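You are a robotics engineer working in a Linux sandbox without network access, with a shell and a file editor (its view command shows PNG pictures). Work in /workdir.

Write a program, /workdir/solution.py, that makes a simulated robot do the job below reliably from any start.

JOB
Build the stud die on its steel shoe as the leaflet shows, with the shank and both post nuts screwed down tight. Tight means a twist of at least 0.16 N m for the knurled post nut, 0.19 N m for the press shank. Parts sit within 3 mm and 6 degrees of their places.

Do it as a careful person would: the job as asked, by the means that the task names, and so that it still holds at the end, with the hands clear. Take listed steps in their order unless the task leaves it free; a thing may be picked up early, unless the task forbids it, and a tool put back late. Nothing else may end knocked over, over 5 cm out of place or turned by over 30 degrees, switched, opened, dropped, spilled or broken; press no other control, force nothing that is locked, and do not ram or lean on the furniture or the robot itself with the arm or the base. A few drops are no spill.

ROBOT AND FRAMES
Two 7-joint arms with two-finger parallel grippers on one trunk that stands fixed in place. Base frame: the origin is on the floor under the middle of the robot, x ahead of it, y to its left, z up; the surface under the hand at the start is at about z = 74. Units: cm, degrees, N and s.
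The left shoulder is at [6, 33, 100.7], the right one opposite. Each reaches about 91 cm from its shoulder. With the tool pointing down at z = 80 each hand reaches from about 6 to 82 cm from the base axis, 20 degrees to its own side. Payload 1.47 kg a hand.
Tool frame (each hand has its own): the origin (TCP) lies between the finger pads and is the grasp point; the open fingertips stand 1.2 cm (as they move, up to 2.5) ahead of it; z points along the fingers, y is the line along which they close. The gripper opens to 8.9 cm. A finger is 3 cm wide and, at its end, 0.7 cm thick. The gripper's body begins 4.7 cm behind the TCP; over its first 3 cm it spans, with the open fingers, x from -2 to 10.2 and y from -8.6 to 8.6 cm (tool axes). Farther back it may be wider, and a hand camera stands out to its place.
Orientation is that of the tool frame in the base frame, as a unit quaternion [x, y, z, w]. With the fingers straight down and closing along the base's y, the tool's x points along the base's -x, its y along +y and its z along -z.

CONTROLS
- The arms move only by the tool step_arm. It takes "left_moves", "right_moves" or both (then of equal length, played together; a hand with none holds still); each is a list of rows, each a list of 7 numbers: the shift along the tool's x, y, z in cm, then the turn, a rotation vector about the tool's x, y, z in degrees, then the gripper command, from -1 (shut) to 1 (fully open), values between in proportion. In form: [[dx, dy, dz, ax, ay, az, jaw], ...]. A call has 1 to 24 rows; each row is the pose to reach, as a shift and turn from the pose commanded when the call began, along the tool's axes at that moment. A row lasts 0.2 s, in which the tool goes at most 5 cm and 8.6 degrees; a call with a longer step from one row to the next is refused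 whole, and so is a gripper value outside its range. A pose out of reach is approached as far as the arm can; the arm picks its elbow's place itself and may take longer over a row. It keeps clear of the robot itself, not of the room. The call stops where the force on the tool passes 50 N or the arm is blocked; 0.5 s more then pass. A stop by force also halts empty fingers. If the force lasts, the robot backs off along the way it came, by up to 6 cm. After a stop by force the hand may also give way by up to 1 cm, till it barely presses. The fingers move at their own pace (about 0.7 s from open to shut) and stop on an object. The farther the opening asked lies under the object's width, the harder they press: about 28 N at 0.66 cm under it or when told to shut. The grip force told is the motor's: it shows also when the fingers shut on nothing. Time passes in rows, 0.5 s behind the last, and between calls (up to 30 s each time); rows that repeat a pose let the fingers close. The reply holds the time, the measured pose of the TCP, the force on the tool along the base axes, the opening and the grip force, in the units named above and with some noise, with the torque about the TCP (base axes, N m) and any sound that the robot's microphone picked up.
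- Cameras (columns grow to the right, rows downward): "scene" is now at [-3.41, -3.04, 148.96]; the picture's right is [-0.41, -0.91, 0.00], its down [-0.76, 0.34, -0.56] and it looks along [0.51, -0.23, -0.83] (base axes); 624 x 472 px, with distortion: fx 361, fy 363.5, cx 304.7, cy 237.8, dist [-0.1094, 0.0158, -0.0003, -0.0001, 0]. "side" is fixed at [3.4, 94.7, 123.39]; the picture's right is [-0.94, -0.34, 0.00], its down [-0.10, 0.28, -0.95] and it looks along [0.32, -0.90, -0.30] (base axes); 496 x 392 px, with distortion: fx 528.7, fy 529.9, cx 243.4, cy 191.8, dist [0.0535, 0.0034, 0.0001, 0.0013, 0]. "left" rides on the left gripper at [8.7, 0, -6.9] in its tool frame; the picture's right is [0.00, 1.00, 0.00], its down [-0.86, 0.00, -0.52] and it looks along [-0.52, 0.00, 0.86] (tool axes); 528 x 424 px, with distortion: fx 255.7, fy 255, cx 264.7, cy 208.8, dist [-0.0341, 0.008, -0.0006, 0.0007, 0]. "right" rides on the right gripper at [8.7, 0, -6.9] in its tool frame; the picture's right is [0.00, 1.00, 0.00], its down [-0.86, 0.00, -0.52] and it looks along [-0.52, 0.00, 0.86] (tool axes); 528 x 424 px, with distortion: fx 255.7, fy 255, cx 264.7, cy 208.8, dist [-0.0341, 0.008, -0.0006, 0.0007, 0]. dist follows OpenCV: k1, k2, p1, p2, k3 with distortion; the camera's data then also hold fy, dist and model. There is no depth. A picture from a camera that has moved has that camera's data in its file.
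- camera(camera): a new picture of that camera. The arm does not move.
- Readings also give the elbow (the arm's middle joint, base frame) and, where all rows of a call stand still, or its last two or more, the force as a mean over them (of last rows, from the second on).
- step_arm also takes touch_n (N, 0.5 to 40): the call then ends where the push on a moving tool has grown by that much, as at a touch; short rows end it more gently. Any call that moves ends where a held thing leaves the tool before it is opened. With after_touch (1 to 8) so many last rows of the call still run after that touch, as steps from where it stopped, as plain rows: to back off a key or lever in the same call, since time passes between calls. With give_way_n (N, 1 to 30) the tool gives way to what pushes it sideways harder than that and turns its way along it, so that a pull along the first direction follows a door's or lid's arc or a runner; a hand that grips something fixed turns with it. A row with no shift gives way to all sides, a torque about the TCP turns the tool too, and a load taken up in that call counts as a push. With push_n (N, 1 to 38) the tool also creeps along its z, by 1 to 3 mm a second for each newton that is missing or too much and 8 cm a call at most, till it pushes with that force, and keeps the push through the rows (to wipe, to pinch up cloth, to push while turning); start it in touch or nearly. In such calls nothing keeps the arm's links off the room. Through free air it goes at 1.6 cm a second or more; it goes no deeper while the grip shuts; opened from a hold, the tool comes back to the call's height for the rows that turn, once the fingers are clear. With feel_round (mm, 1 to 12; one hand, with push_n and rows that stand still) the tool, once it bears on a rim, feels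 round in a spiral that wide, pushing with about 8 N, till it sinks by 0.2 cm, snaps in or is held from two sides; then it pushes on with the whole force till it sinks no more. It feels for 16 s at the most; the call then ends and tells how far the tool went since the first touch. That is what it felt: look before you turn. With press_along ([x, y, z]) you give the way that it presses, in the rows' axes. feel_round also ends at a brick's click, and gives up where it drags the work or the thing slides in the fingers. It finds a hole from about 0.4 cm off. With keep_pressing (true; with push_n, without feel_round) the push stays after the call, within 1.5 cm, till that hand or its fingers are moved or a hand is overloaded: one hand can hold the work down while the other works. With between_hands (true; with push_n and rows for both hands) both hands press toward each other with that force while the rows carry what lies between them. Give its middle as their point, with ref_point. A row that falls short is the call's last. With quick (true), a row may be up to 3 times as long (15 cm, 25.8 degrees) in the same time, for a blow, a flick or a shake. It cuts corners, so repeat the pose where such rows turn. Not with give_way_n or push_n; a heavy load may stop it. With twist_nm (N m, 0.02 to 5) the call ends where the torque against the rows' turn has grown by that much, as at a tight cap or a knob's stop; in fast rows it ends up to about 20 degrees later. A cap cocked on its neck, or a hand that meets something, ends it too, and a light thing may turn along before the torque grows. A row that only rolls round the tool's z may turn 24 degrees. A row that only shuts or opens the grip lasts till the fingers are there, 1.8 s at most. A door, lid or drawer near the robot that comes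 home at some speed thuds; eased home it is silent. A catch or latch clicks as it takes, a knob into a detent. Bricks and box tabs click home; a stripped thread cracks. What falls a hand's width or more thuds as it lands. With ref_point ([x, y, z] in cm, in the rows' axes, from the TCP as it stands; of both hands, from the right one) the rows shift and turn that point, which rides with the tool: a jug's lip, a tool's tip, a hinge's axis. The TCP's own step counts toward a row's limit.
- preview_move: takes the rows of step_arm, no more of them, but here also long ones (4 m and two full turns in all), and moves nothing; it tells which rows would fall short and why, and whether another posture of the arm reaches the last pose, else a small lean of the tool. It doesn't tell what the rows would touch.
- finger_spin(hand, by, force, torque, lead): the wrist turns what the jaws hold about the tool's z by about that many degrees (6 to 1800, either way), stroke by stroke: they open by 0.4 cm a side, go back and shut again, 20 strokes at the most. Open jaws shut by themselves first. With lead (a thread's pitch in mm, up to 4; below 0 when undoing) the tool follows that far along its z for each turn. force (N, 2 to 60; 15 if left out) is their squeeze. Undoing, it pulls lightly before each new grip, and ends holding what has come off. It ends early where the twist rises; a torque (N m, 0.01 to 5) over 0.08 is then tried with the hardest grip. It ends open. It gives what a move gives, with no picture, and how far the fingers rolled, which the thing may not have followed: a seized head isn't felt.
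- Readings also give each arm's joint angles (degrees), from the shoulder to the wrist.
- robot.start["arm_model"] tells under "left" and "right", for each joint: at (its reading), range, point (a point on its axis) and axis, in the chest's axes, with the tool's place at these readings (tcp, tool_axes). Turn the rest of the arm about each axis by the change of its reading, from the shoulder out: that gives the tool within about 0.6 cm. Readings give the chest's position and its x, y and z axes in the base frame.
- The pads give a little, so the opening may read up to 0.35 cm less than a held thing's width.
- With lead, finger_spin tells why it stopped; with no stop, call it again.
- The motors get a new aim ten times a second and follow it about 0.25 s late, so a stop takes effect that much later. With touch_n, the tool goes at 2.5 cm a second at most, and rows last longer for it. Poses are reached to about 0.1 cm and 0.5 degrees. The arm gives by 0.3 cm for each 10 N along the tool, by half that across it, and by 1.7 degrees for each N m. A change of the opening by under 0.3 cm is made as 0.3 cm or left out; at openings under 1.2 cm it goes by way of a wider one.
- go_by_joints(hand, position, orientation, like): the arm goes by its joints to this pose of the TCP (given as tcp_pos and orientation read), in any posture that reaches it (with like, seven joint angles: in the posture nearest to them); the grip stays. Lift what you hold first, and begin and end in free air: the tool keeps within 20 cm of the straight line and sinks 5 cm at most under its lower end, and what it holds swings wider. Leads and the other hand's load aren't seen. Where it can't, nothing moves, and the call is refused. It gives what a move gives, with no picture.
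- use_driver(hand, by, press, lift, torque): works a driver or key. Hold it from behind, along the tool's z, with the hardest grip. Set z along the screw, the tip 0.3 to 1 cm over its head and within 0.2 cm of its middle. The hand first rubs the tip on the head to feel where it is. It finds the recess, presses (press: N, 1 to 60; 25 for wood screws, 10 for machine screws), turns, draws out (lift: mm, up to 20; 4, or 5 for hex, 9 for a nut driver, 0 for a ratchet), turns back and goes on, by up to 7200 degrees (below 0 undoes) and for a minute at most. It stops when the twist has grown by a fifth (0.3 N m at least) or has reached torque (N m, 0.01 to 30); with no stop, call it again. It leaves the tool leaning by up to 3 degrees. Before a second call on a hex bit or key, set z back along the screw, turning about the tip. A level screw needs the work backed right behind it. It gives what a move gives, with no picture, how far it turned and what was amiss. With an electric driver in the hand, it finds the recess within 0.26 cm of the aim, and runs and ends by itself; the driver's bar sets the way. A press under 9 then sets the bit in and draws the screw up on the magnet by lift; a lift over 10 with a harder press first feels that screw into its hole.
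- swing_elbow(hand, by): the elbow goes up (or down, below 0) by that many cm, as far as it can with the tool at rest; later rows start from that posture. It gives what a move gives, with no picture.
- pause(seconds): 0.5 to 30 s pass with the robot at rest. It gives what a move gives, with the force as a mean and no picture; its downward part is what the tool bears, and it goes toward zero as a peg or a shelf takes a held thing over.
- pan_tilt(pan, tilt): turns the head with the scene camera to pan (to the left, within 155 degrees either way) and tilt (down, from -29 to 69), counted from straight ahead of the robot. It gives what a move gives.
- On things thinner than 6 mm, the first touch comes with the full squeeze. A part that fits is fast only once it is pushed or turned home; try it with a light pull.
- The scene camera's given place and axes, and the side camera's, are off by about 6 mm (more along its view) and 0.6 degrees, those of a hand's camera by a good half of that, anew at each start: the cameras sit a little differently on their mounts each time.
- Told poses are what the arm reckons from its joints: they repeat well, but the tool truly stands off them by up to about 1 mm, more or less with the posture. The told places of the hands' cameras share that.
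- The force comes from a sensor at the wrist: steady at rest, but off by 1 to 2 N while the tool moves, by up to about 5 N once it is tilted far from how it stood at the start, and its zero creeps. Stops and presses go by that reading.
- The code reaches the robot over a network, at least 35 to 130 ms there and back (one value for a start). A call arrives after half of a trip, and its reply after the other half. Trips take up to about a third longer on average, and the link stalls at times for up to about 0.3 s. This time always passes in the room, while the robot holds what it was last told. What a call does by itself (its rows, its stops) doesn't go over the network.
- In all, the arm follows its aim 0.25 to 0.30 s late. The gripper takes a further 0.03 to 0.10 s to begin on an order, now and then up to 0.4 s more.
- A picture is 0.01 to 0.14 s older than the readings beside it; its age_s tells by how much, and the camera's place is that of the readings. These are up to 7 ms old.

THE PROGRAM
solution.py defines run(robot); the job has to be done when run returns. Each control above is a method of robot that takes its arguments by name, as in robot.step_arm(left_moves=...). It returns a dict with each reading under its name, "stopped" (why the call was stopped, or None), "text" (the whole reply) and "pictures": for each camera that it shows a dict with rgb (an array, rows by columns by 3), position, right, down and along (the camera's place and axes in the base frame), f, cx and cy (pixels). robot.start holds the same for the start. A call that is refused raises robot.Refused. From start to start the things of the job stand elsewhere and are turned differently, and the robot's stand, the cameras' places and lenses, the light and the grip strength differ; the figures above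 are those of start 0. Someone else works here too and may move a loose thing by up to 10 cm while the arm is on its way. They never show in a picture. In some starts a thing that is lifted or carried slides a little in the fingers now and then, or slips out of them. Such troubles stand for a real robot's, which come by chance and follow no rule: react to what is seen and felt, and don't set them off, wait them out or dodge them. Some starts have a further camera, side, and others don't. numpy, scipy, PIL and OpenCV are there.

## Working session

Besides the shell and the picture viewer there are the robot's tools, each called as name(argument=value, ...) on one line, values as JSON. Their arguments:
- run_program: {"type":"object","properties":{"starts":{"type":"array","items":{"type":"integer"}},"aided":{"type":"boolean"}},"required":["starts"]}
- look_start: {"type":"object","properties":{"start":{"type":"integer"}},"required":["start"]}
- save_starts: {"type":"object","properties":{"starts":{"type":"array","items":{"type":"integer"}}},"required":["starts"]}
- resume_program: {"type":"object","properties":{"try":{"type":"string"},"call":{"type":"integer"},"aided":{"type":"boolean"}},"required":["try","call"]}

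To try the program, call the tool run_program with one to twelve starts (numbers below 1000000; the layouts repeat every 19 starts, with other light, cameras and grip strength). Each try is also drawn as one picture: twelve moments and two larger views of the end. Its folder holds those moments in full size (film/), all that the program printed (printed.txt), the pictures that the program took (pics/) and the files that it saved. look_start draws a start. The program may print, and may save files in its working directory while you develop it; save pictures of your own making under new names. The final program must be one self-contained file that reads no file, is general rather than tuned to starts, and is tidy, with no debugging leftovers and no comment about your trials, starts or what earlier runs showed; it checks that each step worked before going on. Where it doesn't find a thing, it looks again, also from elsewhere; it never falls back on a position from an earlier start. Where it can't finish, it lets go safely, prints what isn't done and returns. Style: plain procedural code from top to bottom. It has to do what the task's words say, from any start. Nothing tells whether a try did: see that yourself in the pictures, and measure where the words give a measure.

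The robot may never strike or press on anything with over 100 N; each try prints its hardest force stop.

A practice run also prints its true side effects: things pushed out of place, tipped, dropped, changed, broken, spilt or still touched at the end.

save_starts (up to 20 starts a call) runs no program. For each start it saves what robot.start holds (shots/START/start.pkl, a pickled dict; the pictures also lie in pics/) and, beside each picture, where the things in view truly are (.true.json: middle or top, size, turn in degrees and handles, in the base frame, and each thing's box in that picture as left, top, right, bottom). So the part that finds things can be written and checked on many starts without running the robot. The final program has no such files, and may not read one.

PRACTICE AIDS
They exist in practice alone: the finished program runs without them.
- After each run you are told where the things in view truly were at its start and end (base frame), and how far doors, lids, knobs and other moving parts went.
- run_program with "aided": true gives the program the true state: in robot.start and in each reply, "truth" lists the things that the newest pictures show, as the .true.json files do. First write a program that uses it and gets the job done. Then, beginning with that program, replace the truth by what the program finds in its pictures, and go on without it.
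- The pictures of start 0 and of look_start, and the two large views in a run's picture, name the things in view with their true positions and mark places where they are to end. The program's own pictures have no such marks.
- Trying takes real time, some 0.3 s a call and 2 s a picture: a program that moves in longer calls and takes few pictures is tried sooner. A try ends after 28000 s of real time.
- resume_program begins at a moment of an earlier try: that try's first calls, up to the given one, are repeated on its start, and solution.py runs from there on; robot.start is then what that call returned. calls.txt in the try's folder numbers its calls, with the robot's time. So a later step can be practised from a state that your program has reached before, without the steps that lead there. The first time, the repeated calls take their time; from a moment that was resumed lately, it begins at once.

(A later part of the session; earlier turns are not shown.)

```bash
cd /workdir; cat src/d_survey.py
```

```text
# ------------------------------------------------------- the room and its map

MAP_CELL = 0.2
MAP_SIZE = (550, 800)
MARGINS = ((1.6, 0.0), (1.0, 0.3), (0.6, 0.8), (0.2, 2.5))


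def map_cells(job, points):
    """The (column, row) of points in the height map."""
    cells = np.round((np.asarray(points)[..., :2] - job.corner) / MAP_CELL).astype(np.int32)
    return np.clip(cells, 0, np.array(MAP_SIZE, np.int32) - 1)


def paint(job, heights, thing, length, width, top):
    """Raises the map to top over a rectangle round a thing, or over a disc if width is None."""
    if width is None:
        border = ring(0, 0, 0, length / 2)[:, :2]
    else:
        border = np.array([[1, 1], [1, -1], [-1, -1], [-1, 1]]) * [length / 2, width / 2]
    mask = np.zeros(heights.shape, np.uint8)
    cv2.fillConvexPoly(mask, map_cells(job, [own_point(thing, x, y, 0) for x, y in border]), 1)
    heights[mask > 0] = np.maximum(heights[mask > 0], top)


def paint_things(job, heights, without=None):
    paint(job, heights, job.shoe, 24.8, 11.2, TABLE + 2.5)
    paint(job, heights, job.rack, 17.5, 8.0, TABLE + RACK.height)
    for part in job.parts + [seat.part for seat in job.seats if seat.part]:
        if part is not without:
            shape = shape_of(part)
            top = part.position[2] + (shape.width if part.lying else shape.height)
            paint(job, heights, part, shape.length, None if shape.round else shape.width, top)
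            if part.kind == "punch plate":
                paint(job, heights, part, 1.0, None, part.position[2] + STUD_TOP)
    return heights


def chart_room(job, views):
    """Maps the table's edges, the wall, the leaflet and whatever else is not part of the job."""
    wood = evidence(views, TABLE, job.corner, MAP_SIZE, MAP_CELL, "wood")[..., 2]
    x, y = np.meshgrid(*(job.corner[axis] + MAP_CELL * np.arange(MAP_SIZE[axis]) for axis in (0, 1)))
    bare = cv2.erode((wood > 0.7).astype(np.uint8), np.ones((11, 11))) > 0
    front, side = np.percentile(x[bare], 0.2) - 1.0, np.percentile(y[bare], 0.2) - 1.0
    known = cv2.dilate(paint_things(job, np.zeros(wood.shape, np.float32)), np.ones((15, 15))) > 0
    other = cv2.morphologyEx(((wood < 0.3) & ~known).astype(np.uint8), cv2.MORPH_OPEN, np.ones((5, 5))) > 0
    job.ground = np.where(other & (x > front + 2.0), TABLE + 5.0, TABLE).astype(np.float32)
    job.ground[y < side - 1.0] = TABLE + 100.0
    job.tabletop = (x > front + 4.0) & (y > side + 4.0)
    if job.leaflet:
        offsets = np.dstack([x, y]) - job.leaflet.position[:2]
        along, behind = offsets @ heading(job.leaflet.yaw)[:2], offsets @ heading(job.leaflet.yaw + 90)[:2]
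        under = (np.abs(along) < 21.3) & (behind > 0) & (behind < 24)
        job.ground[under] = TABLE + np.minimum(0.8 + 1.8 * behind[under], 27.0)


def obstacles(job, without=None):
    """Height maps of all that is in the way, one for each margin, widened by it."""
    heights = paint_things(job, job.ground.copy(), without)
    kernels = [cv2.getStructuringElement(cv2.MORPH_ELLIPSE, (2 * round(margin / MAP_CELL) + 1,) * 2) for margin, _ in MARGINS]
    return [cv2.dilate(heights, kernel) for kernel in kernels]


def gripper_points(opening):
    """Points all over the gripper, its camera and the wrist, in the tool frame."""
    boxes = finger_boxes(opening) + [((-2.1, 2.75), (-5.6, 5.6), (-8.7, -4.42)), ((-3.3, 3.3), (-5.6, 5.6), (-12.0, -8.7)),
                                     ((-5.6, -2.1), (-2.2, 2.2), (-11.0, -7.5)), ((7.4, 11.1), (-2.2, 2.2), (-10.0, -6.1)),
                                     ((3.3, 11.1), (-2.2, 2.2), (-12.0, -9.7))]
    return np.vstack([box_points(*box, 0.5) for box in boxes] + [box_points((-5, 5), (-5, 5), (-32, -12), 1.5)])


def crowding(job, maps, points, position, axes):
    """What it costs to have the tool's points at this pose: 0 with room to spare, infinite where they hit."""
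    world = points @ axes.T + position
    column, row = map_cells(job, world).T
    low = world[world[:, 2] < TABLE + POST_TOP + 0.08]
    radius = np.where(low[:, 2] > TABLE + POST_TOP - 1.05, 0.5, 0.8)
    gap = min(np.min(np.linalg.norm(low[:, :2] - own_point(job.shoe, along, 0, 0)[:2], axis=1) - radius, initial=9.0)
              for along in (8.8, -8.8))
    for heights, (margin, cost) in zip(maps, MARGINS):
        if gap > margin and (world[:, 2] > heights[row, column] + 0.08).all():
            return cost + 3.0 * max(1.2 - gap, 0.0)
    return np.inf


# -------------------------------------------------------------- the survey

def look_down(job, hand, spot, z=HIGH):
    """A picture of the table round a spot, from above everything that stands on it."""
    position, yaw = within_reach(hand, at_height(spot, z) - 6.0 * heading(bearing(hand, spot)), 0, 20)
    with_room_to_move(job, hand, position, lambda: glide(job, hand, position, yaw, 20))
    return look(job, hand)


def park(job, hand):
    """Takes an empty hand up and out of the other one's way."""
    rise(job, hand, HIGH)
    rest = np.array([30.0, job.shoe.position[1] - 33.0 if hand == "right" else 52.0, HIGH + 3])
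    with_room_to_move(job, hand, rest, lambda: glide(job, hand, rest, bearing(hand, rest) - 180.0, 0))
    if abs(job.reading[hand + "_joint angles"][2]) > 45:
        unfold(job, hand, rest, 0)


def call_on(job, hand):
    """Makes this the working hand."""
    if job.working != hand:
        park(job, job.working)
        job.working = hand


def find_shoe(job):
    for hand in HANDS:
        position, turn, tilt = stance(job, hand)
        follow(job, hand, straight_line(hand, (position, turn, tilt), (at_height(position, 114.0), turn, tilt), 4.5))
    unfold(job, "left", (30.0, 52.0, 112.0), 0)
    unfold(job, "right", (44.0, -20.0, 112.0), 20)
    for spot in ((52, -18), (40, -18), (66, -18), (52, -38), (52, 8)):
        shoe = search([look_down(job, "right", spot, 112.0)], SHOE, spot, (28, 36), 0.2, np.arange(0, 180, 2.5))[0]
        if shoe.score > 0.58:
            return shoe
    raise Trouble("the shoe was not found")


def calibrate(job, hand):
    """Finds how the camera sits on the gripper, from its fingers and from the shoe seen all round."""
    def model(numbers, view):
        pockets = placed(POCKETS, numbers[6:9], turned([numbers[9], numbers[10], 0]) @ turned([0, 0, numbers[11]]))
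        return np.vstack([pockets, placed(FINGER_EDGES, view.position, view.axes)]), numbers[:6]

    call_on(job, hand)
    spread = [0.25, 0.25, 0.35, 0.3, 0.3, 0.3, 0.5, 0.5, 0.1, 0.2, 0.2, 1.0]
    for turns, needed in (((135, 45, -45, -135), 0.75), ((-110, -20, 70, 145), 0.65), ((120, 30, -60, -145), 0.55)):
        glide(job, hand, *within_reach(hand, at_height(job.shoe.position, HIGH), turns[0], 0), 0)
        views = []
        for turn, z in zip(turns, (TABLE + 20, TABLE + 26) * 2):
            glide(job, hand, *within_reach(hand, at_height(job.shoe.position, z), turn, 0), 0)
            views.append(look(job, hand))
        fits = [fit_edges(views, model, [0, 0, depth, 0, 0, 0, *job.shoe.position, 0, 0, job.shoe.yaw], spread,
                          (16, 11, 7, 5, 3, 2, 1.5), -1, True) for depth in (-0.5, 0.0, 0.5)]
        numbers, support = max(fits, key=lambda fit: fit[1])
        print("cal", hand, np.round(numbers, 2), round(support, 2))  # DEV
        if support > needed:
            job.mount[hand][:] = numbers[:6]
            job.shoe_for[hand] = Record(position=at_height(numbers[6:8], TABLE), yaw=numbers[11])
            return
    raise Trouble("the %s camera could not be calibrated" % hand)


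def sweep(job, hand):
    """Pictures of this hand's side of the table."""
    call_on(job, hand)
    job.opening[hand] = OPEN
    rise(job, hand, HIGH)
    return [look_down(job, hand, job.shoe.position[:2] + (x, -MIRROR[hand] * y))
            for x, y in ((-8, 10), (10, 10), (12, 36), (-8, 36))]


def find_parts(job, views):
    """Lists the parts that are still to be fitted, each where it scores best and nothing else is."""
    middle, span = job.shoe.position + [3, 0, 0], (26, 54)
    job.rack = search(views, RACK, middle, span, 0.2, np.arange(0, 180, 3.0))[0]
    taken = [(job.shoe, 25.5, 12.0), (job.rack, 18.0, 8.5)]
    job.parts = []
    for kind, shape in SHAPES.items():
        wanted = sum(seat.kind == kind and not seat.part for seat in job.seats)
        if not wanted:
            continue
        lying = kind == "shank"
        if kind in RACKED:
            found = search(views, shape, job.rack.position, 8, 0.1, floor=TABLE + 0.3, count=8)
        elif lying:
            found = search(views, LYING[kind], middle, span, 0.15, np.arange(0, 180, 10.0), count=60)
        elif shape.round:
            found = search(views, shape, middle, span, 0.1, count=30)
        else:
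            found = search(views, shape, middle, span, 0.2, np.arange(0, 180, 3.0))
        scores = []  # DEV
        for part in found:
            blocked = any(covers(*area, part.position) for area in taken if area[0] is not job.rack or kind not in RACKED)
            if not blocked: scores.append(int(100 * part.score))  # DEV
            if wanted and part.score > 0.5 and not blocked:
                part.kind, part.lying, part.read = kind, lying, False
                job.parts.append(part)
                taken.append((part, shape_of(part).length + 1.5, shape_of(part).width + 1.5))
                wanted -= 1
        print(kind.split()[-1], scores[:sum(p.kind == kind for p in job.parts) + 1], end=" ")  # DEV
    print()  # DEV


def find_leaflet(job, views):
    """Finds the leaning leaflet by its lower edge."""
    leaflet = search(views, LEAFLET, job.shoe.position + [17, 0, 0], (14, 24), 0.2, np.arange(-130, -50, 1.0))[0]
    job.leaflet = leaflet if leaflet.score > 0.6 else None


def survey(job, views):
    """Lists the loose parts, with the leaflet's drawings of them left out of the views."""
    if job.leaflet:
        sheet = np.array([own_point(job.leaflet, along, 0.5 * up, TABLE + 0.866 * up)
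                          for along in np.linspace(-21.2, 21.2, 15) for up in np.linspace(0, 30, 11)])
        for view in views:
            blank_out(view, sheet)
    find_parts(job, views)
```

```bash
cd /workdir; cat src/e_handle.py
```

```text
# ---------------------------------------------------------------- planning

HOVER = 7.0
TILTS = (0, 10, 20, 30)
ODD_TILTS = (-30, -15, 45)
STANDING_UP_TILT = 50
SCREWED = ("shank", "post nut")


def grip_on(part, tilt, shift=0.0, sense=1):
    """How a tool with this tilt takes a part, with the pads' middle shifted along the tool's yaw.

    A lying part has its top toward the yaw (sense 1) or away from it (-1). In the result, offset is
    the part's foot in the tool frame, and lean is the tool's tilt at which the part is upright.
    """
    shape, axes = SHAPES[part.kind], tool_axes(0, tilt)
    corner = 1.6 * abs(np.sin(np.radians(tilt)))
    if part.lying:
        tips = np.array([sense * 0.55 * shape.height + shift, 0, corner + max(0.2 - shape.width / 2, -1.0)])
    else:
        tips = np.array([shift, 0, max(shape.height - shape.depth, 0.2 + corner)])
    return Record(part=part, tilt=tilt, shift=shift, sense=sense, lean=tilt - 90 * sense * part.lying, twist=0.0,
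                  offset=np.array([0, 0, fingertip(shape.width)]) - axes.T @ tips)


def foot_of(part):
    """The middle of the face that a part stands on, or would stand on."""
    if not part.lying:
        return part.position
    shape = SHAPES[part.kind]
    return part.position + shape.width / 2 * UP - shape.height / 2 * heading(part.yaw)


def best_yaw(job, maps, hand, foot, offset, tilt, yaws, opening, headroom):
    """The cheapest (cost, yaw) at which the hand can have a part's foot here and headroom above."""
    points, best = gripper_points(opening), (np.inf, 0.0)
    for yaw in yaws:
        axes = tool_axes(yaw, tilt)
        position = foot - axes @ offset
        turn = abs(wrist_turn(hand, position, yaw))
        if turn < 150 and all(reaches(hand, position + lift * UP, yaw, tilt) for lift in (0, headroom)):
            best = min(best, (crowding(job, maps, points, position, axes) + 0.6 * (turn / 150) ** 2, float(yaw)))
    return best


def yaws_for(shape, yaw):
    return np.arange(0, 360, 10.0) if shape.round else (yaw, yaw + 180.0)


def ways_with(job, part, grips):
    """The ways of picking a part up with any of these grips, by either hand, cheapest first."""
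    maps, shape, ways = obstacles(job, part), SHAPES[part.kind], []
    for hand in HANDS:
        for grip in grips:
            yaws = (part.yaw + 90 * (1 - grip.sense),) if part.lying else yaws_for(shape, part.yaw)
            for gap, squeeze_cost in ((1.3, 0.0), (0.7, 1.0)):
                cost, yaw = best_yaw(job, maps, hand, foot_of(part), grip.offset, grip.tilt, yaws, shape.width + gap, HOVER)
                cost += squeeze_cost + 0.08 * abs(grip.tilt) + abs(grip.shift) + 0.6 * (hand == "left")
                if cost < np.inf:
                    ways.append(Record(cost=cost, hand=hand, yaw=yaw, gap=gap, grip=grip))
    return sorted(ways, key=lambda way: way.cost)


def ways_to_take(job, part):
    """The ways of picking a part up as it stands or lies; awkward grips are tried where it is hemmed in."""
    senses = (1, -1) if part.lying else (1,)
    ways = ways_with(job, part, [grip_on(part, tilt, 0.0, sense) for tilt in TILTS for sense in senses])
    if not ways or ways[0].cost > 3.0:
        shifts = (0.0, 0.9, -0.9) if SHAPES[part.kind].round else (0.0, 1.5, -1.5, 3.0, -3.0)
        ways = ways_with(job, part, [grip_on(part, tilt, shift, sense)
                                     for tilt in TILTS + ODD_TILTS for shift in shifts for sense in senses])
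    return ways


def base_of(job, seat, hand):
    """The thing that a seat belongs to, as this hand reckons its place."""
    if seat.base in SHAPES:
        return next(other.part for other in job.seats if other.kind == seat.base)
    return job.shoe_for[hand]


def lowest_foot(seat, grip):
    """How low the part's foot can be taken before the fingers, or the palm on a post, would touch."""
    shape, axes = SHAPES[seat.kind], tool_axes(0, grip.lean)
    tcp_above_foot = -(axes @ grip.offset)[2]
    tips_above_foot = tcp_above_foot + axes[2, 2] * fingertip(shape.width) - 1.6 * abs(axes[2, 0])
    floor = TABLE + {"punch": 10.8, "headed dowel": 12.8}.get(seat.kind, 2.5)
    lowest = max(seat.foot, floor + 0.12 - tips_above_foot)
    return max(lowest, TABLE + POST_TOP - 4.15 - tcp_above_foot) if seat.base == "posts" else lowest


def way_to_seat(job, seat, hand, grip):
    """The cheapest (cost, yaw) for putting a part that is held like this on its seat."""
    shape, base = SHAPES[seat.kind], base_of(job, seat, hand)
    if grip.lean not in TILTS or seat.kind in SCREWED and (grip.lean or grip.shift):
        return np.inf, 0.0
    foot = own_point(base, seat.along, seat.across, lowest_foot(seat, grip))
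    return best_yaw(job, obstacles(job, grip.part), hand, foot, grip.offset, grip.lean, yaws_for(shape, base.yaw),
                    shape.width + 0.7, seat.mouth + 2.0 - foot[2])


def free_spots(job, part, near):
    """Places on the table with room round them, the best first."""
    clear = (obstacles(job, part)[-1] < TABLE + 0.1).astype(np.uint8)
    room = cv2.distanceTransform(clear, cv2.DIST_L2, 5) * MAP_CELL - shape_of(part).length / 2
    rows, columns = (10 * index for index in np.nonzero(((room > 2.5) & job.tabletop)[::10, ::10]))
    spots = np.column_stack([job.corner + MAP_CELL * np.column_stack([columns, rows]), np.full(len(rows), TABLE)])
    costs = np.linalg.norm(spots - at_height(near, TABLE), axis=1) - 5 * np.minimum(room[rows, columns], 6.0)
    return [spot for spot in spots[np.argsort(costs)] if 30 < distance(spot, SHOULDER["right"]) < 63]


def way_to_table(job, hand, grip, lying):
    """Where a part that is held like this can be stood, or laid, so that the right hand can go on with it.

    Gives the part as it would be there and the tool's yaw and tilt, or None.
    """
    part, shape = grip.part, SHAPES[grip.part.kind]
    maps, opening = obstacles(job, part), shape.width + 1.3
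    tilt = grip.lean + 90 * grip.sense * lying
    for spot in free_spots(job, part, (part.position + job.shoe.position) / 2)[:200]:
        for turn in (0, 30, -30, 60, -60, 90, -90, 120, -120):
            yaw = bearing(hand, spot) - 180.0 - turn
            put = Record(kind=part.kind, position=spot, yaw=yaw + 90 * (1 - grip.sense), lying=lying)
            later = grip_on(put, STANDING_UP_TILT * lying)
            if (best_yaw(job, maps, hand, foot_of(put), grip.offset, tilt, [yaw], opening, HOVER)[0] < 0.5 and
                    best_yaw(job, maps, "right", foot_of(put), later.offset, later.tilt,
                             [put.yaw] if lying else yaws_for(shape, yaw), opening, HOVER)[0] < 0.5):
                return put, yaw, tilt
    return None


# ---------------------------------------------------------------- handling

def load_points(job, hand):
    """Points on the gripper and on what it holds, in the tool frame."""
    points, grip = gripper_points(max(opening_of(job, hand), job.opening[hand])), job.held
    if grip is None:
        return points
    shape = SHAPES[grip.part.kind]
    load = box_points((-shape.length / 2, shape.length / 2), (-shape.width / 2, shape.width / 2), (-1.0, shape.height), 0.8)
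    return np.vstack([points, load @ tool_axes(0, grip.lean) + grip.offset])


def path_over(job, hand, position, yaw, tilt):
    """Poses that take the tool over everything in the way, no higher than is needed."""
    maps = [np.maximum(obstacles(job, job.held and job.held.part)[0], TABLE + 4.8)]
    points = load_points(job, hand)
    start, goal = stance(job, hand), (np.array(position, float), wrist_turn(hand, position, yaw), tilt)
    for z in [*np.arange(min(start[0][2], goal[0][2]) + 0.5, HIGH + 3, 1.5), HIGH + 3]:
        above = [(within_reach(hand, at_height(place, max(z, place[2])), turn, lean)[0], turn, lean)
                 for place, turn, lean in (start, goal)]
        if all(crowding(job, maps, points, place - 0.4 * UP, axes) == 0 for place, axes in straight_line(hand, *above, 1.5)):
            break
    corners, poses = [start, *above, goal], []
    for first, second in zip(corners, corners[1:]):
        if np.linalg.norm(second[0] - first[0]) > 0.01 or first[1:] != second[1:]:
            poses += poses[-1:] + straight_line(hand, first, second, 4.0)
    return poses or [job.aim[hand]]


def travel(job, hand, position, yaw, tilt):
    with_room_to_move(job, hand, position, lambda: pass_through(job, hand, path_over(job, hand, position, yaw, tilt)))


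def lower(job, hand, position, yaw, tilt, force, stride=0.2):
    """Lowers the tool to a position, or until it touches something; tells whether it did."""
    goal = np.array(position, float), wrist_turn(hand, position, yaw), tilt
    poses = straight_line(hand, stance(job, hand), goal, stride)
    return follow(job, hand, poses + poses[-1:], touch_n=force)


def set_jaws(job, hand, opening):
    job.opening[hand] = opening
    follow(job, hand, [job.aim[hand]] * 3)


def lift(job, hand, by):
    position, axes = job.aim[hand]
    glide(job, hand, position + by * UP, *attitude(axes), 2.0)


def holds(job, hand):
    return job.held is not None and -0.45 < opening_of(job, hand) - SHAPES[job.held.part.kind].width < 0.25


def check_held(job, hand):
    if not holds(job, hand):
        raise Trouble("the %s is not in the fingers" % job.held.part.kind)


def measure(views, thing, edges, spread, reaches=(3, 2, 1.5)):
    """Refines a standing thing's place and yaw by its edges; gives the share of them that is seen."""
    def model(numbers, view):
        return placed(edges, at_height(numbers, thing.position[2]), turned([0, 0, numbers[2]])), None

    numbers, support = fit_edges(views, model, [*thing.position[:2], thing.yaw], [spread, spread, 6 * spread], reaches)
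    if support > 0.35:
        thing.position, thing.yaw = at_height(numbers, thing.position[2]), numbers[2]
    return support


def sight(view, part, span):
    """Looks for a part within span of where it should be; gives the find with its score."""
    shape = shape_of(part)
    yaws = (0.0,) if shape.round else part.yaw + np.arange(-12, 12.1, 1.5)
    found = search([view], shape, part.position, span, 0.06, yaws, part.position[2])[0]
    found.support = 1.0 if part.lying else measure([view], found, shape.edges, 0.1)
    return found


def face_shade(view, centre, first, second):
    """How much darker than its rim the middle of a round end face is; first and second lie in the face."""
    shades = []
    for radii in ((0.1, 0.2, 0.3), (0.75, 0.85, 0.95)):
        circle = np.vstack([ring(0, 0, 0, radius, 24) for radius in radii])
        pixels = project(view, centre + circle[:, :1] * first + circle[:, 1:2] * second)
        shades.append(np.median(cv2.remap(view.layers, pixels[None].astype(np.float32), None, cv2.INTER_LINEAR)[..., :3].mean(2)))
    return shades[1] - shades[0]


def read_ends(job, part):
    """Looks at one end of a lying part and turns its yaw so that it points from its foot to its top."""
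    ways = ways_to_take(job, part)
    if not ways:
        raise Trouble("there is no way to the %s" % part.kind)
    way = min(ways, key=lambda way: way.cost + 0.1 * way.grip.tilt)
    view = approach(job, way, 3.5)
    part.yaw += 90 * (1 - way.grip.sense)
    shade = face_shade(view, foot_of(part), heading(part.yaw + 90), UP)
    view.tag = "end", Record(**vars(part))  # DEV
    print("  end shade", round(shade, 2))  # DEV
    part.yaw, part.read = part.yaw + 180.0 * (shade < 0.3), True


def approach(job, way, height):
    """Brings the open fingers to a height over their grip, and corrects the part's place by a picture."""
    hand, grip, part = way.hand, way.grip, way.grip.part
    call_on(job, hand)
    job.opening[hand] = SHAPES[part.kind].width + way.gap
    travel(job, hand, foot_of(part) - tool_axes(way.yaw, grip.tilt) @ grip.offset + height * UP, way.yaw, grip.tilt)
    view = look(job, hand)
    found = sight(view, part, 1.6 if shape_of(part).round else 3.0)
    print("  sight", part.kind, hand, grip.tilt, grip.shift, round(way.yaw), round(way.cost, 1), round(found.score, 2), round(found.support, 2), np.round(found.position - part.position, 2)[:2], round(found.yaw - part.yaw, 1))  # DEV
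    view.tag = "sight", Record(**vars(part)), found  # DEV
    if found.score < 0.45 or distance(found.position, part.position) > 0.9:
        raise Trouble("the %s is not where it was" % part.kind)
    if not shape_of(part).round:
        way.yaw += found.yaw - part.yaw
    part.position, part.yaw = found.position, found.yaw
    return view


def take(job, way):
    """Looks at a part from close by, grips it and lifts it."""
    hand, grip, part = way.hand, way.grip, way.grip.part
    approach(job, way, HOVER)
    axes = tool_axes(way.yaw, grip.tilt)
    position = foot_of(part) - axes @ grip.offset
    glide(job, hand, position + 4.5 * UP, way.yaw, grip.tilt, 2.5)
    if lower(job, hand, position, way.yaw, grip.tilt, 4.0, 0.45) and tcp(job, hand)[2] > position[2] + 0.25:
        lift(job, hand, 3.0)
        raise Trouble("the fingers met something beside the %s" % part.kind)
    print("  down", np.round(axes.T @ (tcp(job, hand) - position), 2), job.reading["stopped"])  # DEV
    grip.offset = axes.T @ (foot_of(part) - tcp(job, hand)) * [1, 0, 1]
    set_jaws(job, hand, 0.0)
    print("  grip", opening_of(job, hand), np.round(grip.offset, 2), job.reading[hand + "_ft_force"], job.reading[hand + "_joint angles"])  # DEV
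    job.held = grip
    check_held(job, hand)
    lift(job, hand, 3.0)
    check_held(job, hand)


def measure_held(job, view):
    """Corrects the grip by how the held part is seen to sit in the fingers."""
    grip = job.held
    shape = SHAPES[grip.part.kind]

    def model(numbers, _):
        axes = view.axes @ tool_axes(0, grip.lean).T @ turned([0, numbers[3], numbers[4]])
        return placed(np.vstack([shape.edges, shape.foot]), view.position + view.axes @ numbers[:3], axes), None

    spread = [0.15, 0.03, 0.03, 1.0, 1e-3] if shape.round else [0.15, 0.04, 0.03, 0.3, 0.3]
    numbers, support = fit_edges([view], model, [*grip.offset, 0, 0], spread, (5, 3, 2, 1.5))
    print("  held", np.round(numbers[:3] - grip.offset, 2), np.round(numbers[3:], 2), round(support, 2))  # DEV
    view.tag = "held", grip.part.kind, model(numbers, 0)[0], model(np.array([*grip.offset, 0, 0]), 0)[0]  # DEV
    if support > 0.4:
        grip.offset, grip.twist = numbers[:3], numbers[4]


def let_go(job, hand, gap=0.7):
    set_jaws(job, hand, SHAPES[job.held.part.kind].width + gap)
    job.held = None


def put_on_table(job, hand, put, yaw, tilt):
    """Stands or lays the held part on a free spot."""
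    grip = job.held
    position = foot_of(put) - tool_axes(yaw, tilt) @ grip.offset
    travel(job, hand, position + 2.5 * UP, yaw, tilt)
    check_held(job, hand)
    touched = lower(job, hand, position - 0.6 * UP, yaw, tilt, 2.5)
    print("  stood", touched, np.round(tcp(job, hand) - position, 2))  # DEV
    let_go(job, hand, 1.3)
    vars(grip.part).update(vars(put))
    lift(job, hand, HOVER)


def force_on(job, hand):
    """The force on the tool at rest."""
    follow(job, hand, [job.aim[hand]] * 3, touch_n=40)
    return np.array(job.reading[hand + "_mean force"])


def ease_in(job, hand, home, lowest, yaw):
    """Lowers the held part, yielding to the chamfers that it meets; gives how far over home it got.

    home is the tool's position with the part at home, and lowest how far over that the tool has to stay.
    """
    lean, unloaded, height = job.held.lean, force_on(job, hand), np.inf
    for force in (3.0, 5.0, 6.0, 7.0, 8.0, 8.0, 8.0):
        lower(job, hand, home + (lowest if lowest > 0 else -0.3) * UP, yaw, lean, force, 0.12 if height > 2.0 else 0.25)
        before, height = height, tcp(job, hand)[2] - home[2]
        if height < lowest + 0.15 or job.held.part.kind in SCREWED:
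            print("  in", round(height, 2), np.round(tcp(job, hand) - home, 2)[:2])  # DEV
            break
        push = force_on(job, hand) - unloaded
        sideways = np.linalg.norm(push[:2])
        print("  lower", round(height, 2), np.round(tcp(job, hand) - home, 2)[:2], np.round(push, 1))  # DEV
        if before - height < 0.04 and sideways < 0.8:
            break
        if sideways > 0.4:
            home = home + at_height(0.07 * push / sideways, 0)
            follow(job, hand, [(at_height(home, job.aim[hand][0][2]), job.aim[hand][1])] * 2, touch_n=10)
    return height


def feel_home(job, hand, seat, base, yaw):
    """Puts the held part into or onto its seat; where it lands beside it, it is measured anew and tried nearby."""
    grip = job.held
    foot = own_point(base, seat.along, seat.across, seat.foot)
    mouth, lowest = seat.mouth - seat.foot, lowest_foot(seat, grip) - seat.foot
    for ahead, aside in ((0, 0), (0.2, 0), (-0.2, 0), (0, 0.2), (0, -0.2), (0.4, 0), (-0.4, 0), (0.6, 0), (-0.6, 0)):
        home = foot + ahead * heading(yaw) + aside * heading(yaw + 90) - tool_axes(yaw, grip.lean) @ grip.offset
        glide(job, hand, home + (mouth + 0.5) * UP, yaw, grip.lean, 1.5)
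        check_held(job, hand)
        height = ease_in(job, hand, home, lowest, yaw)
        if seat.kind in SCREWED or height < lowest + 0.3:
            return
        lift(job, hand, mouth + 1.5 - height)
        measure_held(job, look(job, hand))
    raise Trouble("the %s does not go home" % seat.kind)


def screw_down(job, hand, seat):
    for _ in range(7):
        job.reading = job.robot.finger_spin(hand=hand, by=1080, force=15, torque=0.3, lead=1.5)
        print("  spin", job.reading["stopped"], job.reading["fingers rolled"], tcp(job, hand), job.reading[hand + "_ft_force"])  # DEV
        if job.reading["stopped"]:
            break
    job.opening[hand], job.aim[hand] = opening_of(job, hand), read_pose(job, hand)
    job.held = None


def is_home(job, hand, seat, part):
    """Whether a part is seen at its seat; where it is not, the hand looks from other sides too."""
    for turn in (None, 0, 90, -90):
        if turn is not None:
            travel(job, hand, *within_reach(hand, at_height(part.position, TABLE + 23.0), turn, 0), 0)
        view = look(job, hand)
        found = sight(view, part, 0.8)
        view.tag = "check", Record(**vars(part)), found  # DEV
        print("  check", round(found.score, 2), round(found.support, 2), np.round((found.position - part.position) @ view.axes, 2)[:2], round(found.yaw - part.yaw, 1))  # DEV
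        if found.score > 0.42 and distance(found.position, part.position) < 0.3:
            if not shape_of(part).round:
                part.position, part.yaw = found.position, found.yaw
            return True
    return False


def fit_part(job, hand, seat, yaw):
    """Carries the held part to its seat, puts it home and looks whether it is there."""
    grip, base, shape = job.held, base_of(job, seat, hand), SHAPES[seat.kind]
    hover = own_point(base, seat.along, seat.across, seat.mouth + 2.0)
    travel(job, hand, hover - tool_axes(yaw, grip.lean) @ grip.offset, yaw, grip.lean)
    check_held(job, hand)
    view = look(job, hand)
    measure_held(job, view)
    part = Record(kind=seat.kind, lying=False, position=own_point(base, seat.along, seat.across, seat.foot), yaw=base.yaw)
    if seat.base != "posts":
        load = box_points((-shape.length / 2, shape.length / 2), (-shape.width / 2, shape.width / 2), (0, shape.height), 30)
        blank_out(view, (load @ tool_axes(0, grip.lean) + grip.offset) @ view.axes.T + view.position)
        base = Record(position=base.position, yaw=base.yaw)
        support = measure([view], base, SHAPES[seat.base].edges if seat.base in SHAPES else POCKETS, 0.04)
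        print("  base", np.round((base.position - base_of(job, seat, hand).position) @ view.axes, 2)[:2], round(base.yaw - part.yaw, 2), round(support, 2))  # DEV
    if not shape.round:
        yaw += wrap(2 * (base.yaw - yaw - grip.twist)) / 2
    feel_home(job, hand, seat, base, yaw)
    if seat.kind in SCREWED:
        screw_down(job, hand, seat)
    else:
        let_go(job, hand)
    lift(job, hand, max(6.0, TABLE + POST_TOP + 3.0 - tcp(job, hand)[2] if seat.base == "posts" else 0))
    job.parts.remove(grip.part)
    if not is_home(job, hand, seat, part):
        raise Trouble("the %s is not at its seat" % seat.kind)
    seat.part = part


def best_direct_way(job, seat, ways):
    """Of the ways to take a part, the cheapest that also gets it to its seat: (cost, way, yaw at the seat)."""
    options, endings = [(np.inf, None, 0.0)], {}
    for way in ways:
        key = way.hand, way.grip.tilt, way.grip.shift
        if key not in endings and way.cost < min(option[0] for option in options):
            endings[key] = way_to_seat(job, seat, way.hand, way.grip)
            options.append((way.cost + endings[key][0], way, endings[key][1]))
    return min(options, key=lambda option: option[0])


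def move_on_table(job, ways, lying):
    """Moves a part to a free spot by the first of these ways that allows it; tells whether one did."""
    for way in ways[:6]:
        place = way_to_table(job, way.hand, way.grip, lying)
        if place:
            take(job, way)
            put_on_table(job, way.hand, *place)
            return True
    return False


def advance(job, seat):
    """Makes one move toward filling a seat: a part goes home, or is put where it can be taken better."""
    parts = sorted((part for part in job.parts if part.kind == seat.kind), key=lambda part: part.lying)
    if not parts:
        raise Trouble("no %s was found" % seat.kind)
    if parts[0].lying:
        part = parts[0]
        if not part.read:
            read_ends(job, part)
        upright_ways = [way for way in ways_with(job, part, [grip_on(part, STANDING_UP_TILT)]) if way.cost < 6.0]
        if move_on_table(job, upright_ways, False) or move_on_table(job, ways_to_take(job, part), True):
            return
    else:
        ways = sorted((way for part in parts if not part.lying for way in ways_to_take(job, part)), key=lambda way: way.cost)
        cost, way, yaw = best_direct_way(job, seat, ways)
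        if cost < np.inf:
            take(job, way)
            fit_part(job, way.hand, seat, yaw)
            return
        if move_on_table(job, ways, False):
            return
    raise Trouble("there is no way to take the %s" % seat.kind)


def free_hand(job):
    """Puts what the working hand still holds on the table, and takes the hand up."""
    hand = job.working
    if holds(job, hand):
        lift(job, hand, 3.0)
        place = way_to_table(job, hand, job.held, job.held.part.lying)
        if place:
            put_on_table(job, hand, *place)
    job.held = None
    lift(job, hand, 4.0)
    rise(job, hand, HIGH)


def fill(job, seat):
    """Fills a seat; after any trouble the hand is freed and the table is surveyed anew."""
    for _ in range(8):
        try:
            advance(job, seat)
        except Trouble as trouble:
            print("%s; looking again" % trouble)
            print("TROUBLE at call", len(job.robot.log) - 1, job.reading["time"], tcp(job, job.working), opening_of(job, job.working))  # DEV
            free_hand(job)
            survey(job, [view for hand in sorted(HANDS, key=lambda hand: hand != job.working) for view in sweep(job, hand)])
        if seat.part:
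            return
    raise Trouble("the %s could not be fitted" % seat.kind)


def run(robot):
    job = Record(robot=robot, reading=robot.start, working="right", held=None, seats=leaflet_steps(), parts=[], shoe_for={},
                 opening={hand: OPEN for hand in HANDS}, mount={hand: np.zeros(6) for hand in HANDS},
                 wood={hand: np.log([0.7, 0.5, 0.3]) for hand in HANDS})
    job.aim = {hand: read_pose(job, hand) for hand in HANDS}
    globals()["JOB"] = job  # DEV
    np.set_printoptions(suppress=True, linewidth=200)  # DEV
    job.shoe = find_shoe(job)
    views = []
    for hand in HANDS:
        calibrate(job, hand)
        views += sweep(job, hand)
    job.shoe = job.shoe_for["right"]
    job.corner = job.shoe.position[:2] - (55, 75)
    find_leaflet(job, views)
    survey(job, views)
    chart_room(job, views)
    del views
    if "HOOK" in globals(): return HOOK(job)  # DEV
    for seat in job.seats:
        print(seat.kind, job.reading["time"], "call", len(robot.log) - 1)  # DEV
        fill(job, seat)
    park(job, job.working)
    print("DONE")  # DEV
```

```bash
cd /workdir; cat t16.py; echo ------; cat t19.py; echo ------; cat sc.py; echo ------; cat scatter.py; echo -----; cat rec.py; echo ----; cat rp.py; echo ---; cat ed.py; cat hs.py
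```

```text
from sc import *
import sys,time
SECT={'punch':[(0.47,1.1),(0.7,3.9),(1.08,4.9)],'headed dowel':[(0.5,3.0),(0.8,4.2)]}
def lying(kind):
    shape=SHAPES[kind]; half,radius=shape.height/2,shape.width/2
    if shape.tint=='steel':
        z=1.8*radius
        across=[segment((x,-0.45*radius,z),(x,0.45*radius,z),12) for x in (-half,half)]
        streaks=[segment((0.3-half,y*radius,z),(half-0.3,y*radius,z),14) for y in ((-0.85,-0.4,0.4,0.85) if radius>1 else (-.7,-.5,.5,.7))]
        return Record(edges=np.vstack(across+streaks),face=outline(shape.height-0.8,0.6*radius,2*radius,0.1),around=outline(shape.height+2.0,shape.width+2.0,0),round=False,length=shape.height,width=shape.width,height=shape.width,tint=shape.tint)
    sections=SECT.get(kind,[(radius,shape.height)]); start=0; edges=[];face=[];around=[]
    z=np.mean([r for r,_ in sections])
    for r,end in sections:
        n=int(6*(end-start))
        line=lambda y,inset=0.1: segment((start+inset-half,y,z),(end-inset-half,y,z),n)
        edges+=[line(r),line(-r)]; face+=[line(y*(r-0.2),0.2) for y in(-1,0,1)]; around+=[line(r+0.45),line(-r-0.45)]; start=end
    for x,r in ((-half,sections[0][0]),(half,radius)):
        n=int(8*r); edges.append(segment((x*1.03,-0.8*r,z),(x*1.03,0.8*r,z),n)); around.append(segment((x+np.sign(x)*0.7,-r,z),(x+np.sign(x)*0.7,r,z),n))
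    return Record(edges=np.vstack(edges),face=np.vstack(face),around=np.vstack(around),round=False,length=shape.height,width=shape.width,height=shape.width,tint=shape.tint)
if __name__=='__main__':
  for s in STARTS:
    job,first,second,truth=load(s)
    sheet=np.array([own_point(job.leaflet,along,0.5*up,TABLE+0.866*up) for along in np.linspace(-21.2,21.2,15) for up in np.linspace(0,30,11)])
    for v in second: blank_out(v,sheet)
    o=[];t0=time.time()
    for kind in ('nest pin','anvil','stop collar','die spring','punch','headed dowel'):
        sh=lying(kind); yaws=np.arange(0,360 if kind in SECT else 180,10.)
        F=search(second,sh,job.shoe.position+[3,0,0],(26,54),0.15,yaws,count=25)
        tr=[];fa=[]
        for f in F:
            old=search(first,sh,f.position,0.3,0.15,[f.yaw])[0].score
            near=min(truth,key=lambda t:distance(t['centre'],f.position)); d=distance(near['centre'],f.position)
            if d<1.2 and near['name']==kind and near['tilt']>45: tr.append('%d/%d'%(100*f.score,100*old))
            elif f.score-old>0.12 and len(fa)<3: fa.append('%d/%d%s'%(100*f.score,100*old,near['name'].split()[-1][:3] if d<3 else '?'))
        o.append('%s(%d) %s | %s'%(kind.split()[-1],sum(t['name']==kind and 45<t['tilt']<135 and t['centre'][2]>73 for t in truth),' '.join(tr),' '.join(fa)))
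    print(s,round(time.time()-t0),'\n   '+'\n   '.join(o))
------
from dv import *; import hs
def fit(view,grip,slide,pitch=0):
    shape=SHAPES[grip.part.kind]; upright=tool_axes(0,grip.lean).T
    def model(n,_):
        return placed(np.vstack([shape.edges,shape.foot]),view.position+view.axes@(grip.offset+upright@n[:3]),view.axes@upright@turned([0,n[3],n[4]])),None
    spread=[0.05 if slide else 0.12,0.03,0.15 if slide else 0.03]+([1.5,1e-3] if shape.round else [0.3,0.3])
    return fit_edges([view],model,[0,0,-slide,pitch,0],spread,(4,3,2,1.5))
for s,n,v,g in hs.each():
    F=[fit(v,g,sl) for sl in (0,.3,.55,.8)]
    b=max(F[1:],key=lambda f:f[1])
    if b[1]>F[0][1]-0.0 and b[0][2]<-0.15 or F[0][1]<0.45: print(s,n,g.part.kind,g.lean,F[0][0].round(2),round(F[0][1],2),'|',b[0].round(2),round(b[1],2))
------
"""loads scatter runs: job (after first survey), first views, second sweep views, close views, truth"""
import pickle,numpy as np,io,contextlib,ast,os,types,re
import rec,die
from dv import *
STARTS=(57,59,61,63,66,70)
def load(s):
    f=f'tmp/sc{s}.pkl'
    if not os.path.exists(f):
        old=types.ModuleType('old'); exec(open(f'runs/020_start{s}/code.txt').read(),old.__dict__)
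        old.VIEWS=[]; old.HOOK=lambda job:None
        with contextlib.redirect_stdout(io.StringIO()): old.run(rec.Tape(None,f'runs/020_start{s}/log.pkl'))
        job=old.JOB; log=pickle.load(open(f'runs/020_start{s}/log.pkl','rb'))
        first=[v for v in old.VIEWS if abs(np.degrees(np.arccos(-v.axes[2,2]))-20)<3][-8:]
        L=open(f'runs/020_start{s}/out.txt').read().split('\n'); n0=int([l for l in L if l.startswith('SWEEP')][0].split()[1])
        truth=[]
        for l in L:
            if l.startswith('{'): truth.append(ast.literal_eval(l))
            if l.startswith('close'): truth[-1]['close']=int(l.split()[1])
        views={}
        for n in range(n0,len(log)):
            nm,k,r=log[n]
            if nm=='camera':
                job.robot=types.SimpleNamespace(camera=lambda camera:rec.unpack(r)); views[n]=old.look(job,k['camera'])
            elif not isinstance(r,str): job.reading=r
        second=list(views.values())[:8]
        for t in truth: t['view']=views.get(t.get('close'))
        job.robot=None; job.reading=None
        def small(v):
            v.image=v.image.astype(np.float16); v.layers=v.layers.astype(np.float16)
        for v in first+list(views.values()): small(v)
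        pickle.dump((job,first,second,truth),open(f,'wb'))
    job,first,second,truth=pickle.load(open(f,'rb'))
    for v in first+second+[t['view'] for t in truth if t['view']]: v.image=v.image.astype(np.float32); v.layers=v.layers.astype(np.float32)
    return job,first,second,truth
if __name__=='__main__':
    ims={}
    for s in STARTS:
        job,first,second,truth=load(s)
        for t in truth:
            if t['view']: ims.setdefault(t['name'],[]).append((show(t['view'],centre=t['centre'],S=2,half=45),f"{s} {t['yaw']:.0f} {t['tilt']}"))
    A=[x for k in ims for x in (ims[k]+[(np.zeros((180,180,3),np.uint8),'')]*8)[:8]]
    tile([a for a,b in A],8,labels=[b for a,b in A]); print({k:len(v) for k,v in ims.items()})
------
"""dev: drops parts on the table/shoe/rack, then sweeps and takes close looks (aided)"""
import numpy as np, pickle, die
from die import *
def hook(job):
    rng=np.random.default_rng(int(abs(job.mount['right'][0])*1e5))
    order=['anvil','anvil','bronze pilot','nest pin','nest pin','nest pin','stop collar','stop collar','die spring','die spring','punch','punch','headed dowel','headed dowel']
    for n,kind in enumerate(order):
        try:
            parts=[p for p in job.parts if p.kind==kind and not getattr(p,'dropped',0)]
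            ways=sorted((w for p in parts for w in ways_to_take(job,p)),key=lambda w:w.cost)
            way=ways[0]; part=way.grip.part; hand=way.hand; part.dropped=1
            take(job,way)
            spots=free_spots(job,part,job.shoe.position+[rng.uniform(-15,10),rng.uniform(-25,25),0])
            spot=spots[0]+[0,0,rng.uniform(2,5)]
            if n in (1,4,11) and rng.random()<0.5: spot=own_point(job.shoe,rng.uniform(-2,2),rng.uniform(-4,4),TABLE+8)
            tilt=rng.uniform(25,50); yaw=bearing(hand,spot)-180+rng.uniform(-60,60)
            travel(job,hand,spot+[0,0,5],yaw,tilt)
            job.opening[hand]=7.0
            try: follow(job,hand,[job.aim[hand]]*4)
            except Trouble: pass
            job.held=None; part.position=at_height(spot,TABLE); part.lying=False
            print('dropped',kind,spot,tilt,yaw)
            lift(job,hand,6)
        except (Trouble,IndexError) as e: print('skip',kind,e); job.held=None; rise(job,job.working,HIGH)
    print('SWEEP',len(job.robot.log))
    truth={}
    for hand in HANDS:
        sweep(job,hand)
    for nm,k,r in job.robot.log[-20:]:
        for t in r.get('truth',[]) if not isinstance(r.get('truth'),dict) else r['truth'].get('things',[]): truth[(t['name'],tuple(np.round(t['centre'])))]=t
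    call_on(job,'right'); job.opening['right']=4.5
    for t in truth.values():
        print(t)
        if t['tilt']>20 and distance(t['centre'],SHOULDER['right'])<66 and t['centre'][2]>73:
            try:
                p=np.array(t['centre'],float); yaw=bearing('right',p)-180+rng.uniform(-90,90)
                travel(job,'right',p+[0,0,8.5],yaw,0); look(job,'right'); print('close',len(job.robot.log)-1)
            except Trouble as e: print(e)
    print('DONE')
def run(robot):
    die.HOOK=hook; die.run(robot)
-----
import pickle, cv2, numpy as np, traceback
CODE=open('/workdir/die.py').read()
def pack(r):
    r=dict(r); r['pictures']={k:{**p,'rgb':cv2.imencode('.png',p['rgb'])[1]} for k,p in (r.get('pictures') or {}).items()}; return r
def unpack(r):
    r=dict(r); r['pictures']={k:{**p,'rgb':cv2.imdecode(p['rgb'],1)} for k,p in r['pictures'].items()}; return r
class Refused(Exception): pass
class End(BaseException): pass
class Tape:
    """records calls to a live robot; first replays `old` (a log) for `upto` calls"""
    def __init__(s,robot=None,old=None,upto=None):
        s.robot=robot; s.old=pickle.load(open(old,'rb')) if old else None
        s.upto=0 if not old else (len(s.old)-1 if upto is None else upto)
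        s.log=[s.old[0]] if old else [('start',{},pack(robot.start))]
        s.start=unpack(s.log[0][2]); s.Refused=robot.Refused if robot else Refused
    def __getattr__(s,name):
        def call(**kw):
            n=len(s.log)
            if n<=s.upto:
                nm,k,r=s.old[n]
                if nm!=name: raise End(f'replay diverged at call {n}: {nm} vs {name}')
                s.log.append(s.old[n])
                if isinstance(r,str): raise s.Refused(r)
                return unpack(r)
            if s.robot is None: raise End('end of tape')
            try: r=getattr(s.robot,name)(**kw)
            except s.Refused as e: s.log.append((name,kw,str(e))); raise
            s.log.append((name,kw,pack(r))); return r
        return call
def play(robot,fn,old=None,upto=None):
    t=Tape(robot,old,upto)
    import contextlib
    f=open('out.txt','w',buffering=1)
    try:
        with contextlib.redirect_stdout(f): fn(t)
    except Exception: traceback.print_exc(file=f)
    finally: f.close(); print(' / '.join(l.strip()[:90] for l in open('out.txt') if 'looking again' in l or l.startswith(('DONE','die.','Not done')) or 'Error' in l or 'Refused' in l)[:500]); pickle.dump(t.log,open('log.pkl','wb')); open('code.txt','w').write(CODE); pass
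----
"""replay a run offline with the code that ran it (or current die.py)"""
import sys,rec,io,contextlib,importlib.util,glob,numpy as np
def replay(run,quiet=True,code=None):
    d=glob.glob(f'runs/{run}*')[0]
    import die
    if not code:
        import types; die=types.ModuleType('old'); exec(open(d+'/code.txt').read(),die.__dict__)
    die.VIEWS=[]
    with contextlib.redirect_stdout(io.StringIO() if quiet else sys.stdout):
        try: die.run(rec.Tape(None,d+'/log.pkl'))
        except (rec.End,Exception) as e: err=repr(e)
        else: err=None
    print('replay',run,err); return die.JOB,die.VIEWS
---
def sub(f,a,b):
    f='/workdir/src/'+f+'.py'; s=open(f).read(); assert s.count(a)==1,(f,a,s.count(a)); open(f,'w').write(s.replace(a,b))
def fn(f,name,text):
    """replace top-level def name (up to next top-level thing)"""
    import re
    f='/workdir/src/'+f+'.py'; s=open(f).read(); i=s.index('def '+name+'(')
    m=re.search(r'\n\n\n(?=\S)',s[i:]); k=i+m.start() if m else len(s.rstrip('\n'))
    open(f,'w').write(s[:i]+text.strip('\n')+s[k:] if text.strip() else s[:i]+s[k:].lstrip('\n'))
"""collects held views (first per grip and repeats) of runs into tmp/held_RUN.pkl"""
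import sys,glob,types,io,contextlib,pickle,copy,rec,numpy as np
def collect(d):
    old=types.ModuleType('old'); exec(open(d+'/code.txt').read(),old.__dict__); out=[]; mh=old.measure_held; seen=[]
    def spy(job,view,*a):
        g=job.held; n=sum(x is g for x in seen); seen.append(g)
        if n<2:
            v=types.SimpleNamespace(**vars(view)); v.image=(np.clip(v.image,0,1)*255+.5).astype(np.uint8); v.layers=None; v.free=v.free.copy(); v.mount=v.mount.copy()
            out.append((d[-2:],n,v,copy.deepcopy(g)))
        return mh(job,view,*a)
    old.measure_held=spy
    with contextlib.redirect_stdout(io.StringIO()):
        try: old.run(rec.Tape(None,d+'/log.pkl'))
        except (rec.End,Exception): pass
    pickle.dump(out,open('tmp/held_'+d.split('/')[1]+'.pkl','wb'))
def each(pat='*'):
    for f in sorted(glob.glob(f'tmp/held_{pat}.pkl')):
        for s,n,v,g in pickle.load(open(f,'rb')):
            v.image=v.image.astype(np.float32)/255; yield s,n,v,g
if __name__=='__main__':
    for d in sorted(glob.glob(f'runs/{sys.argv[1]}*')): collect(d)
```

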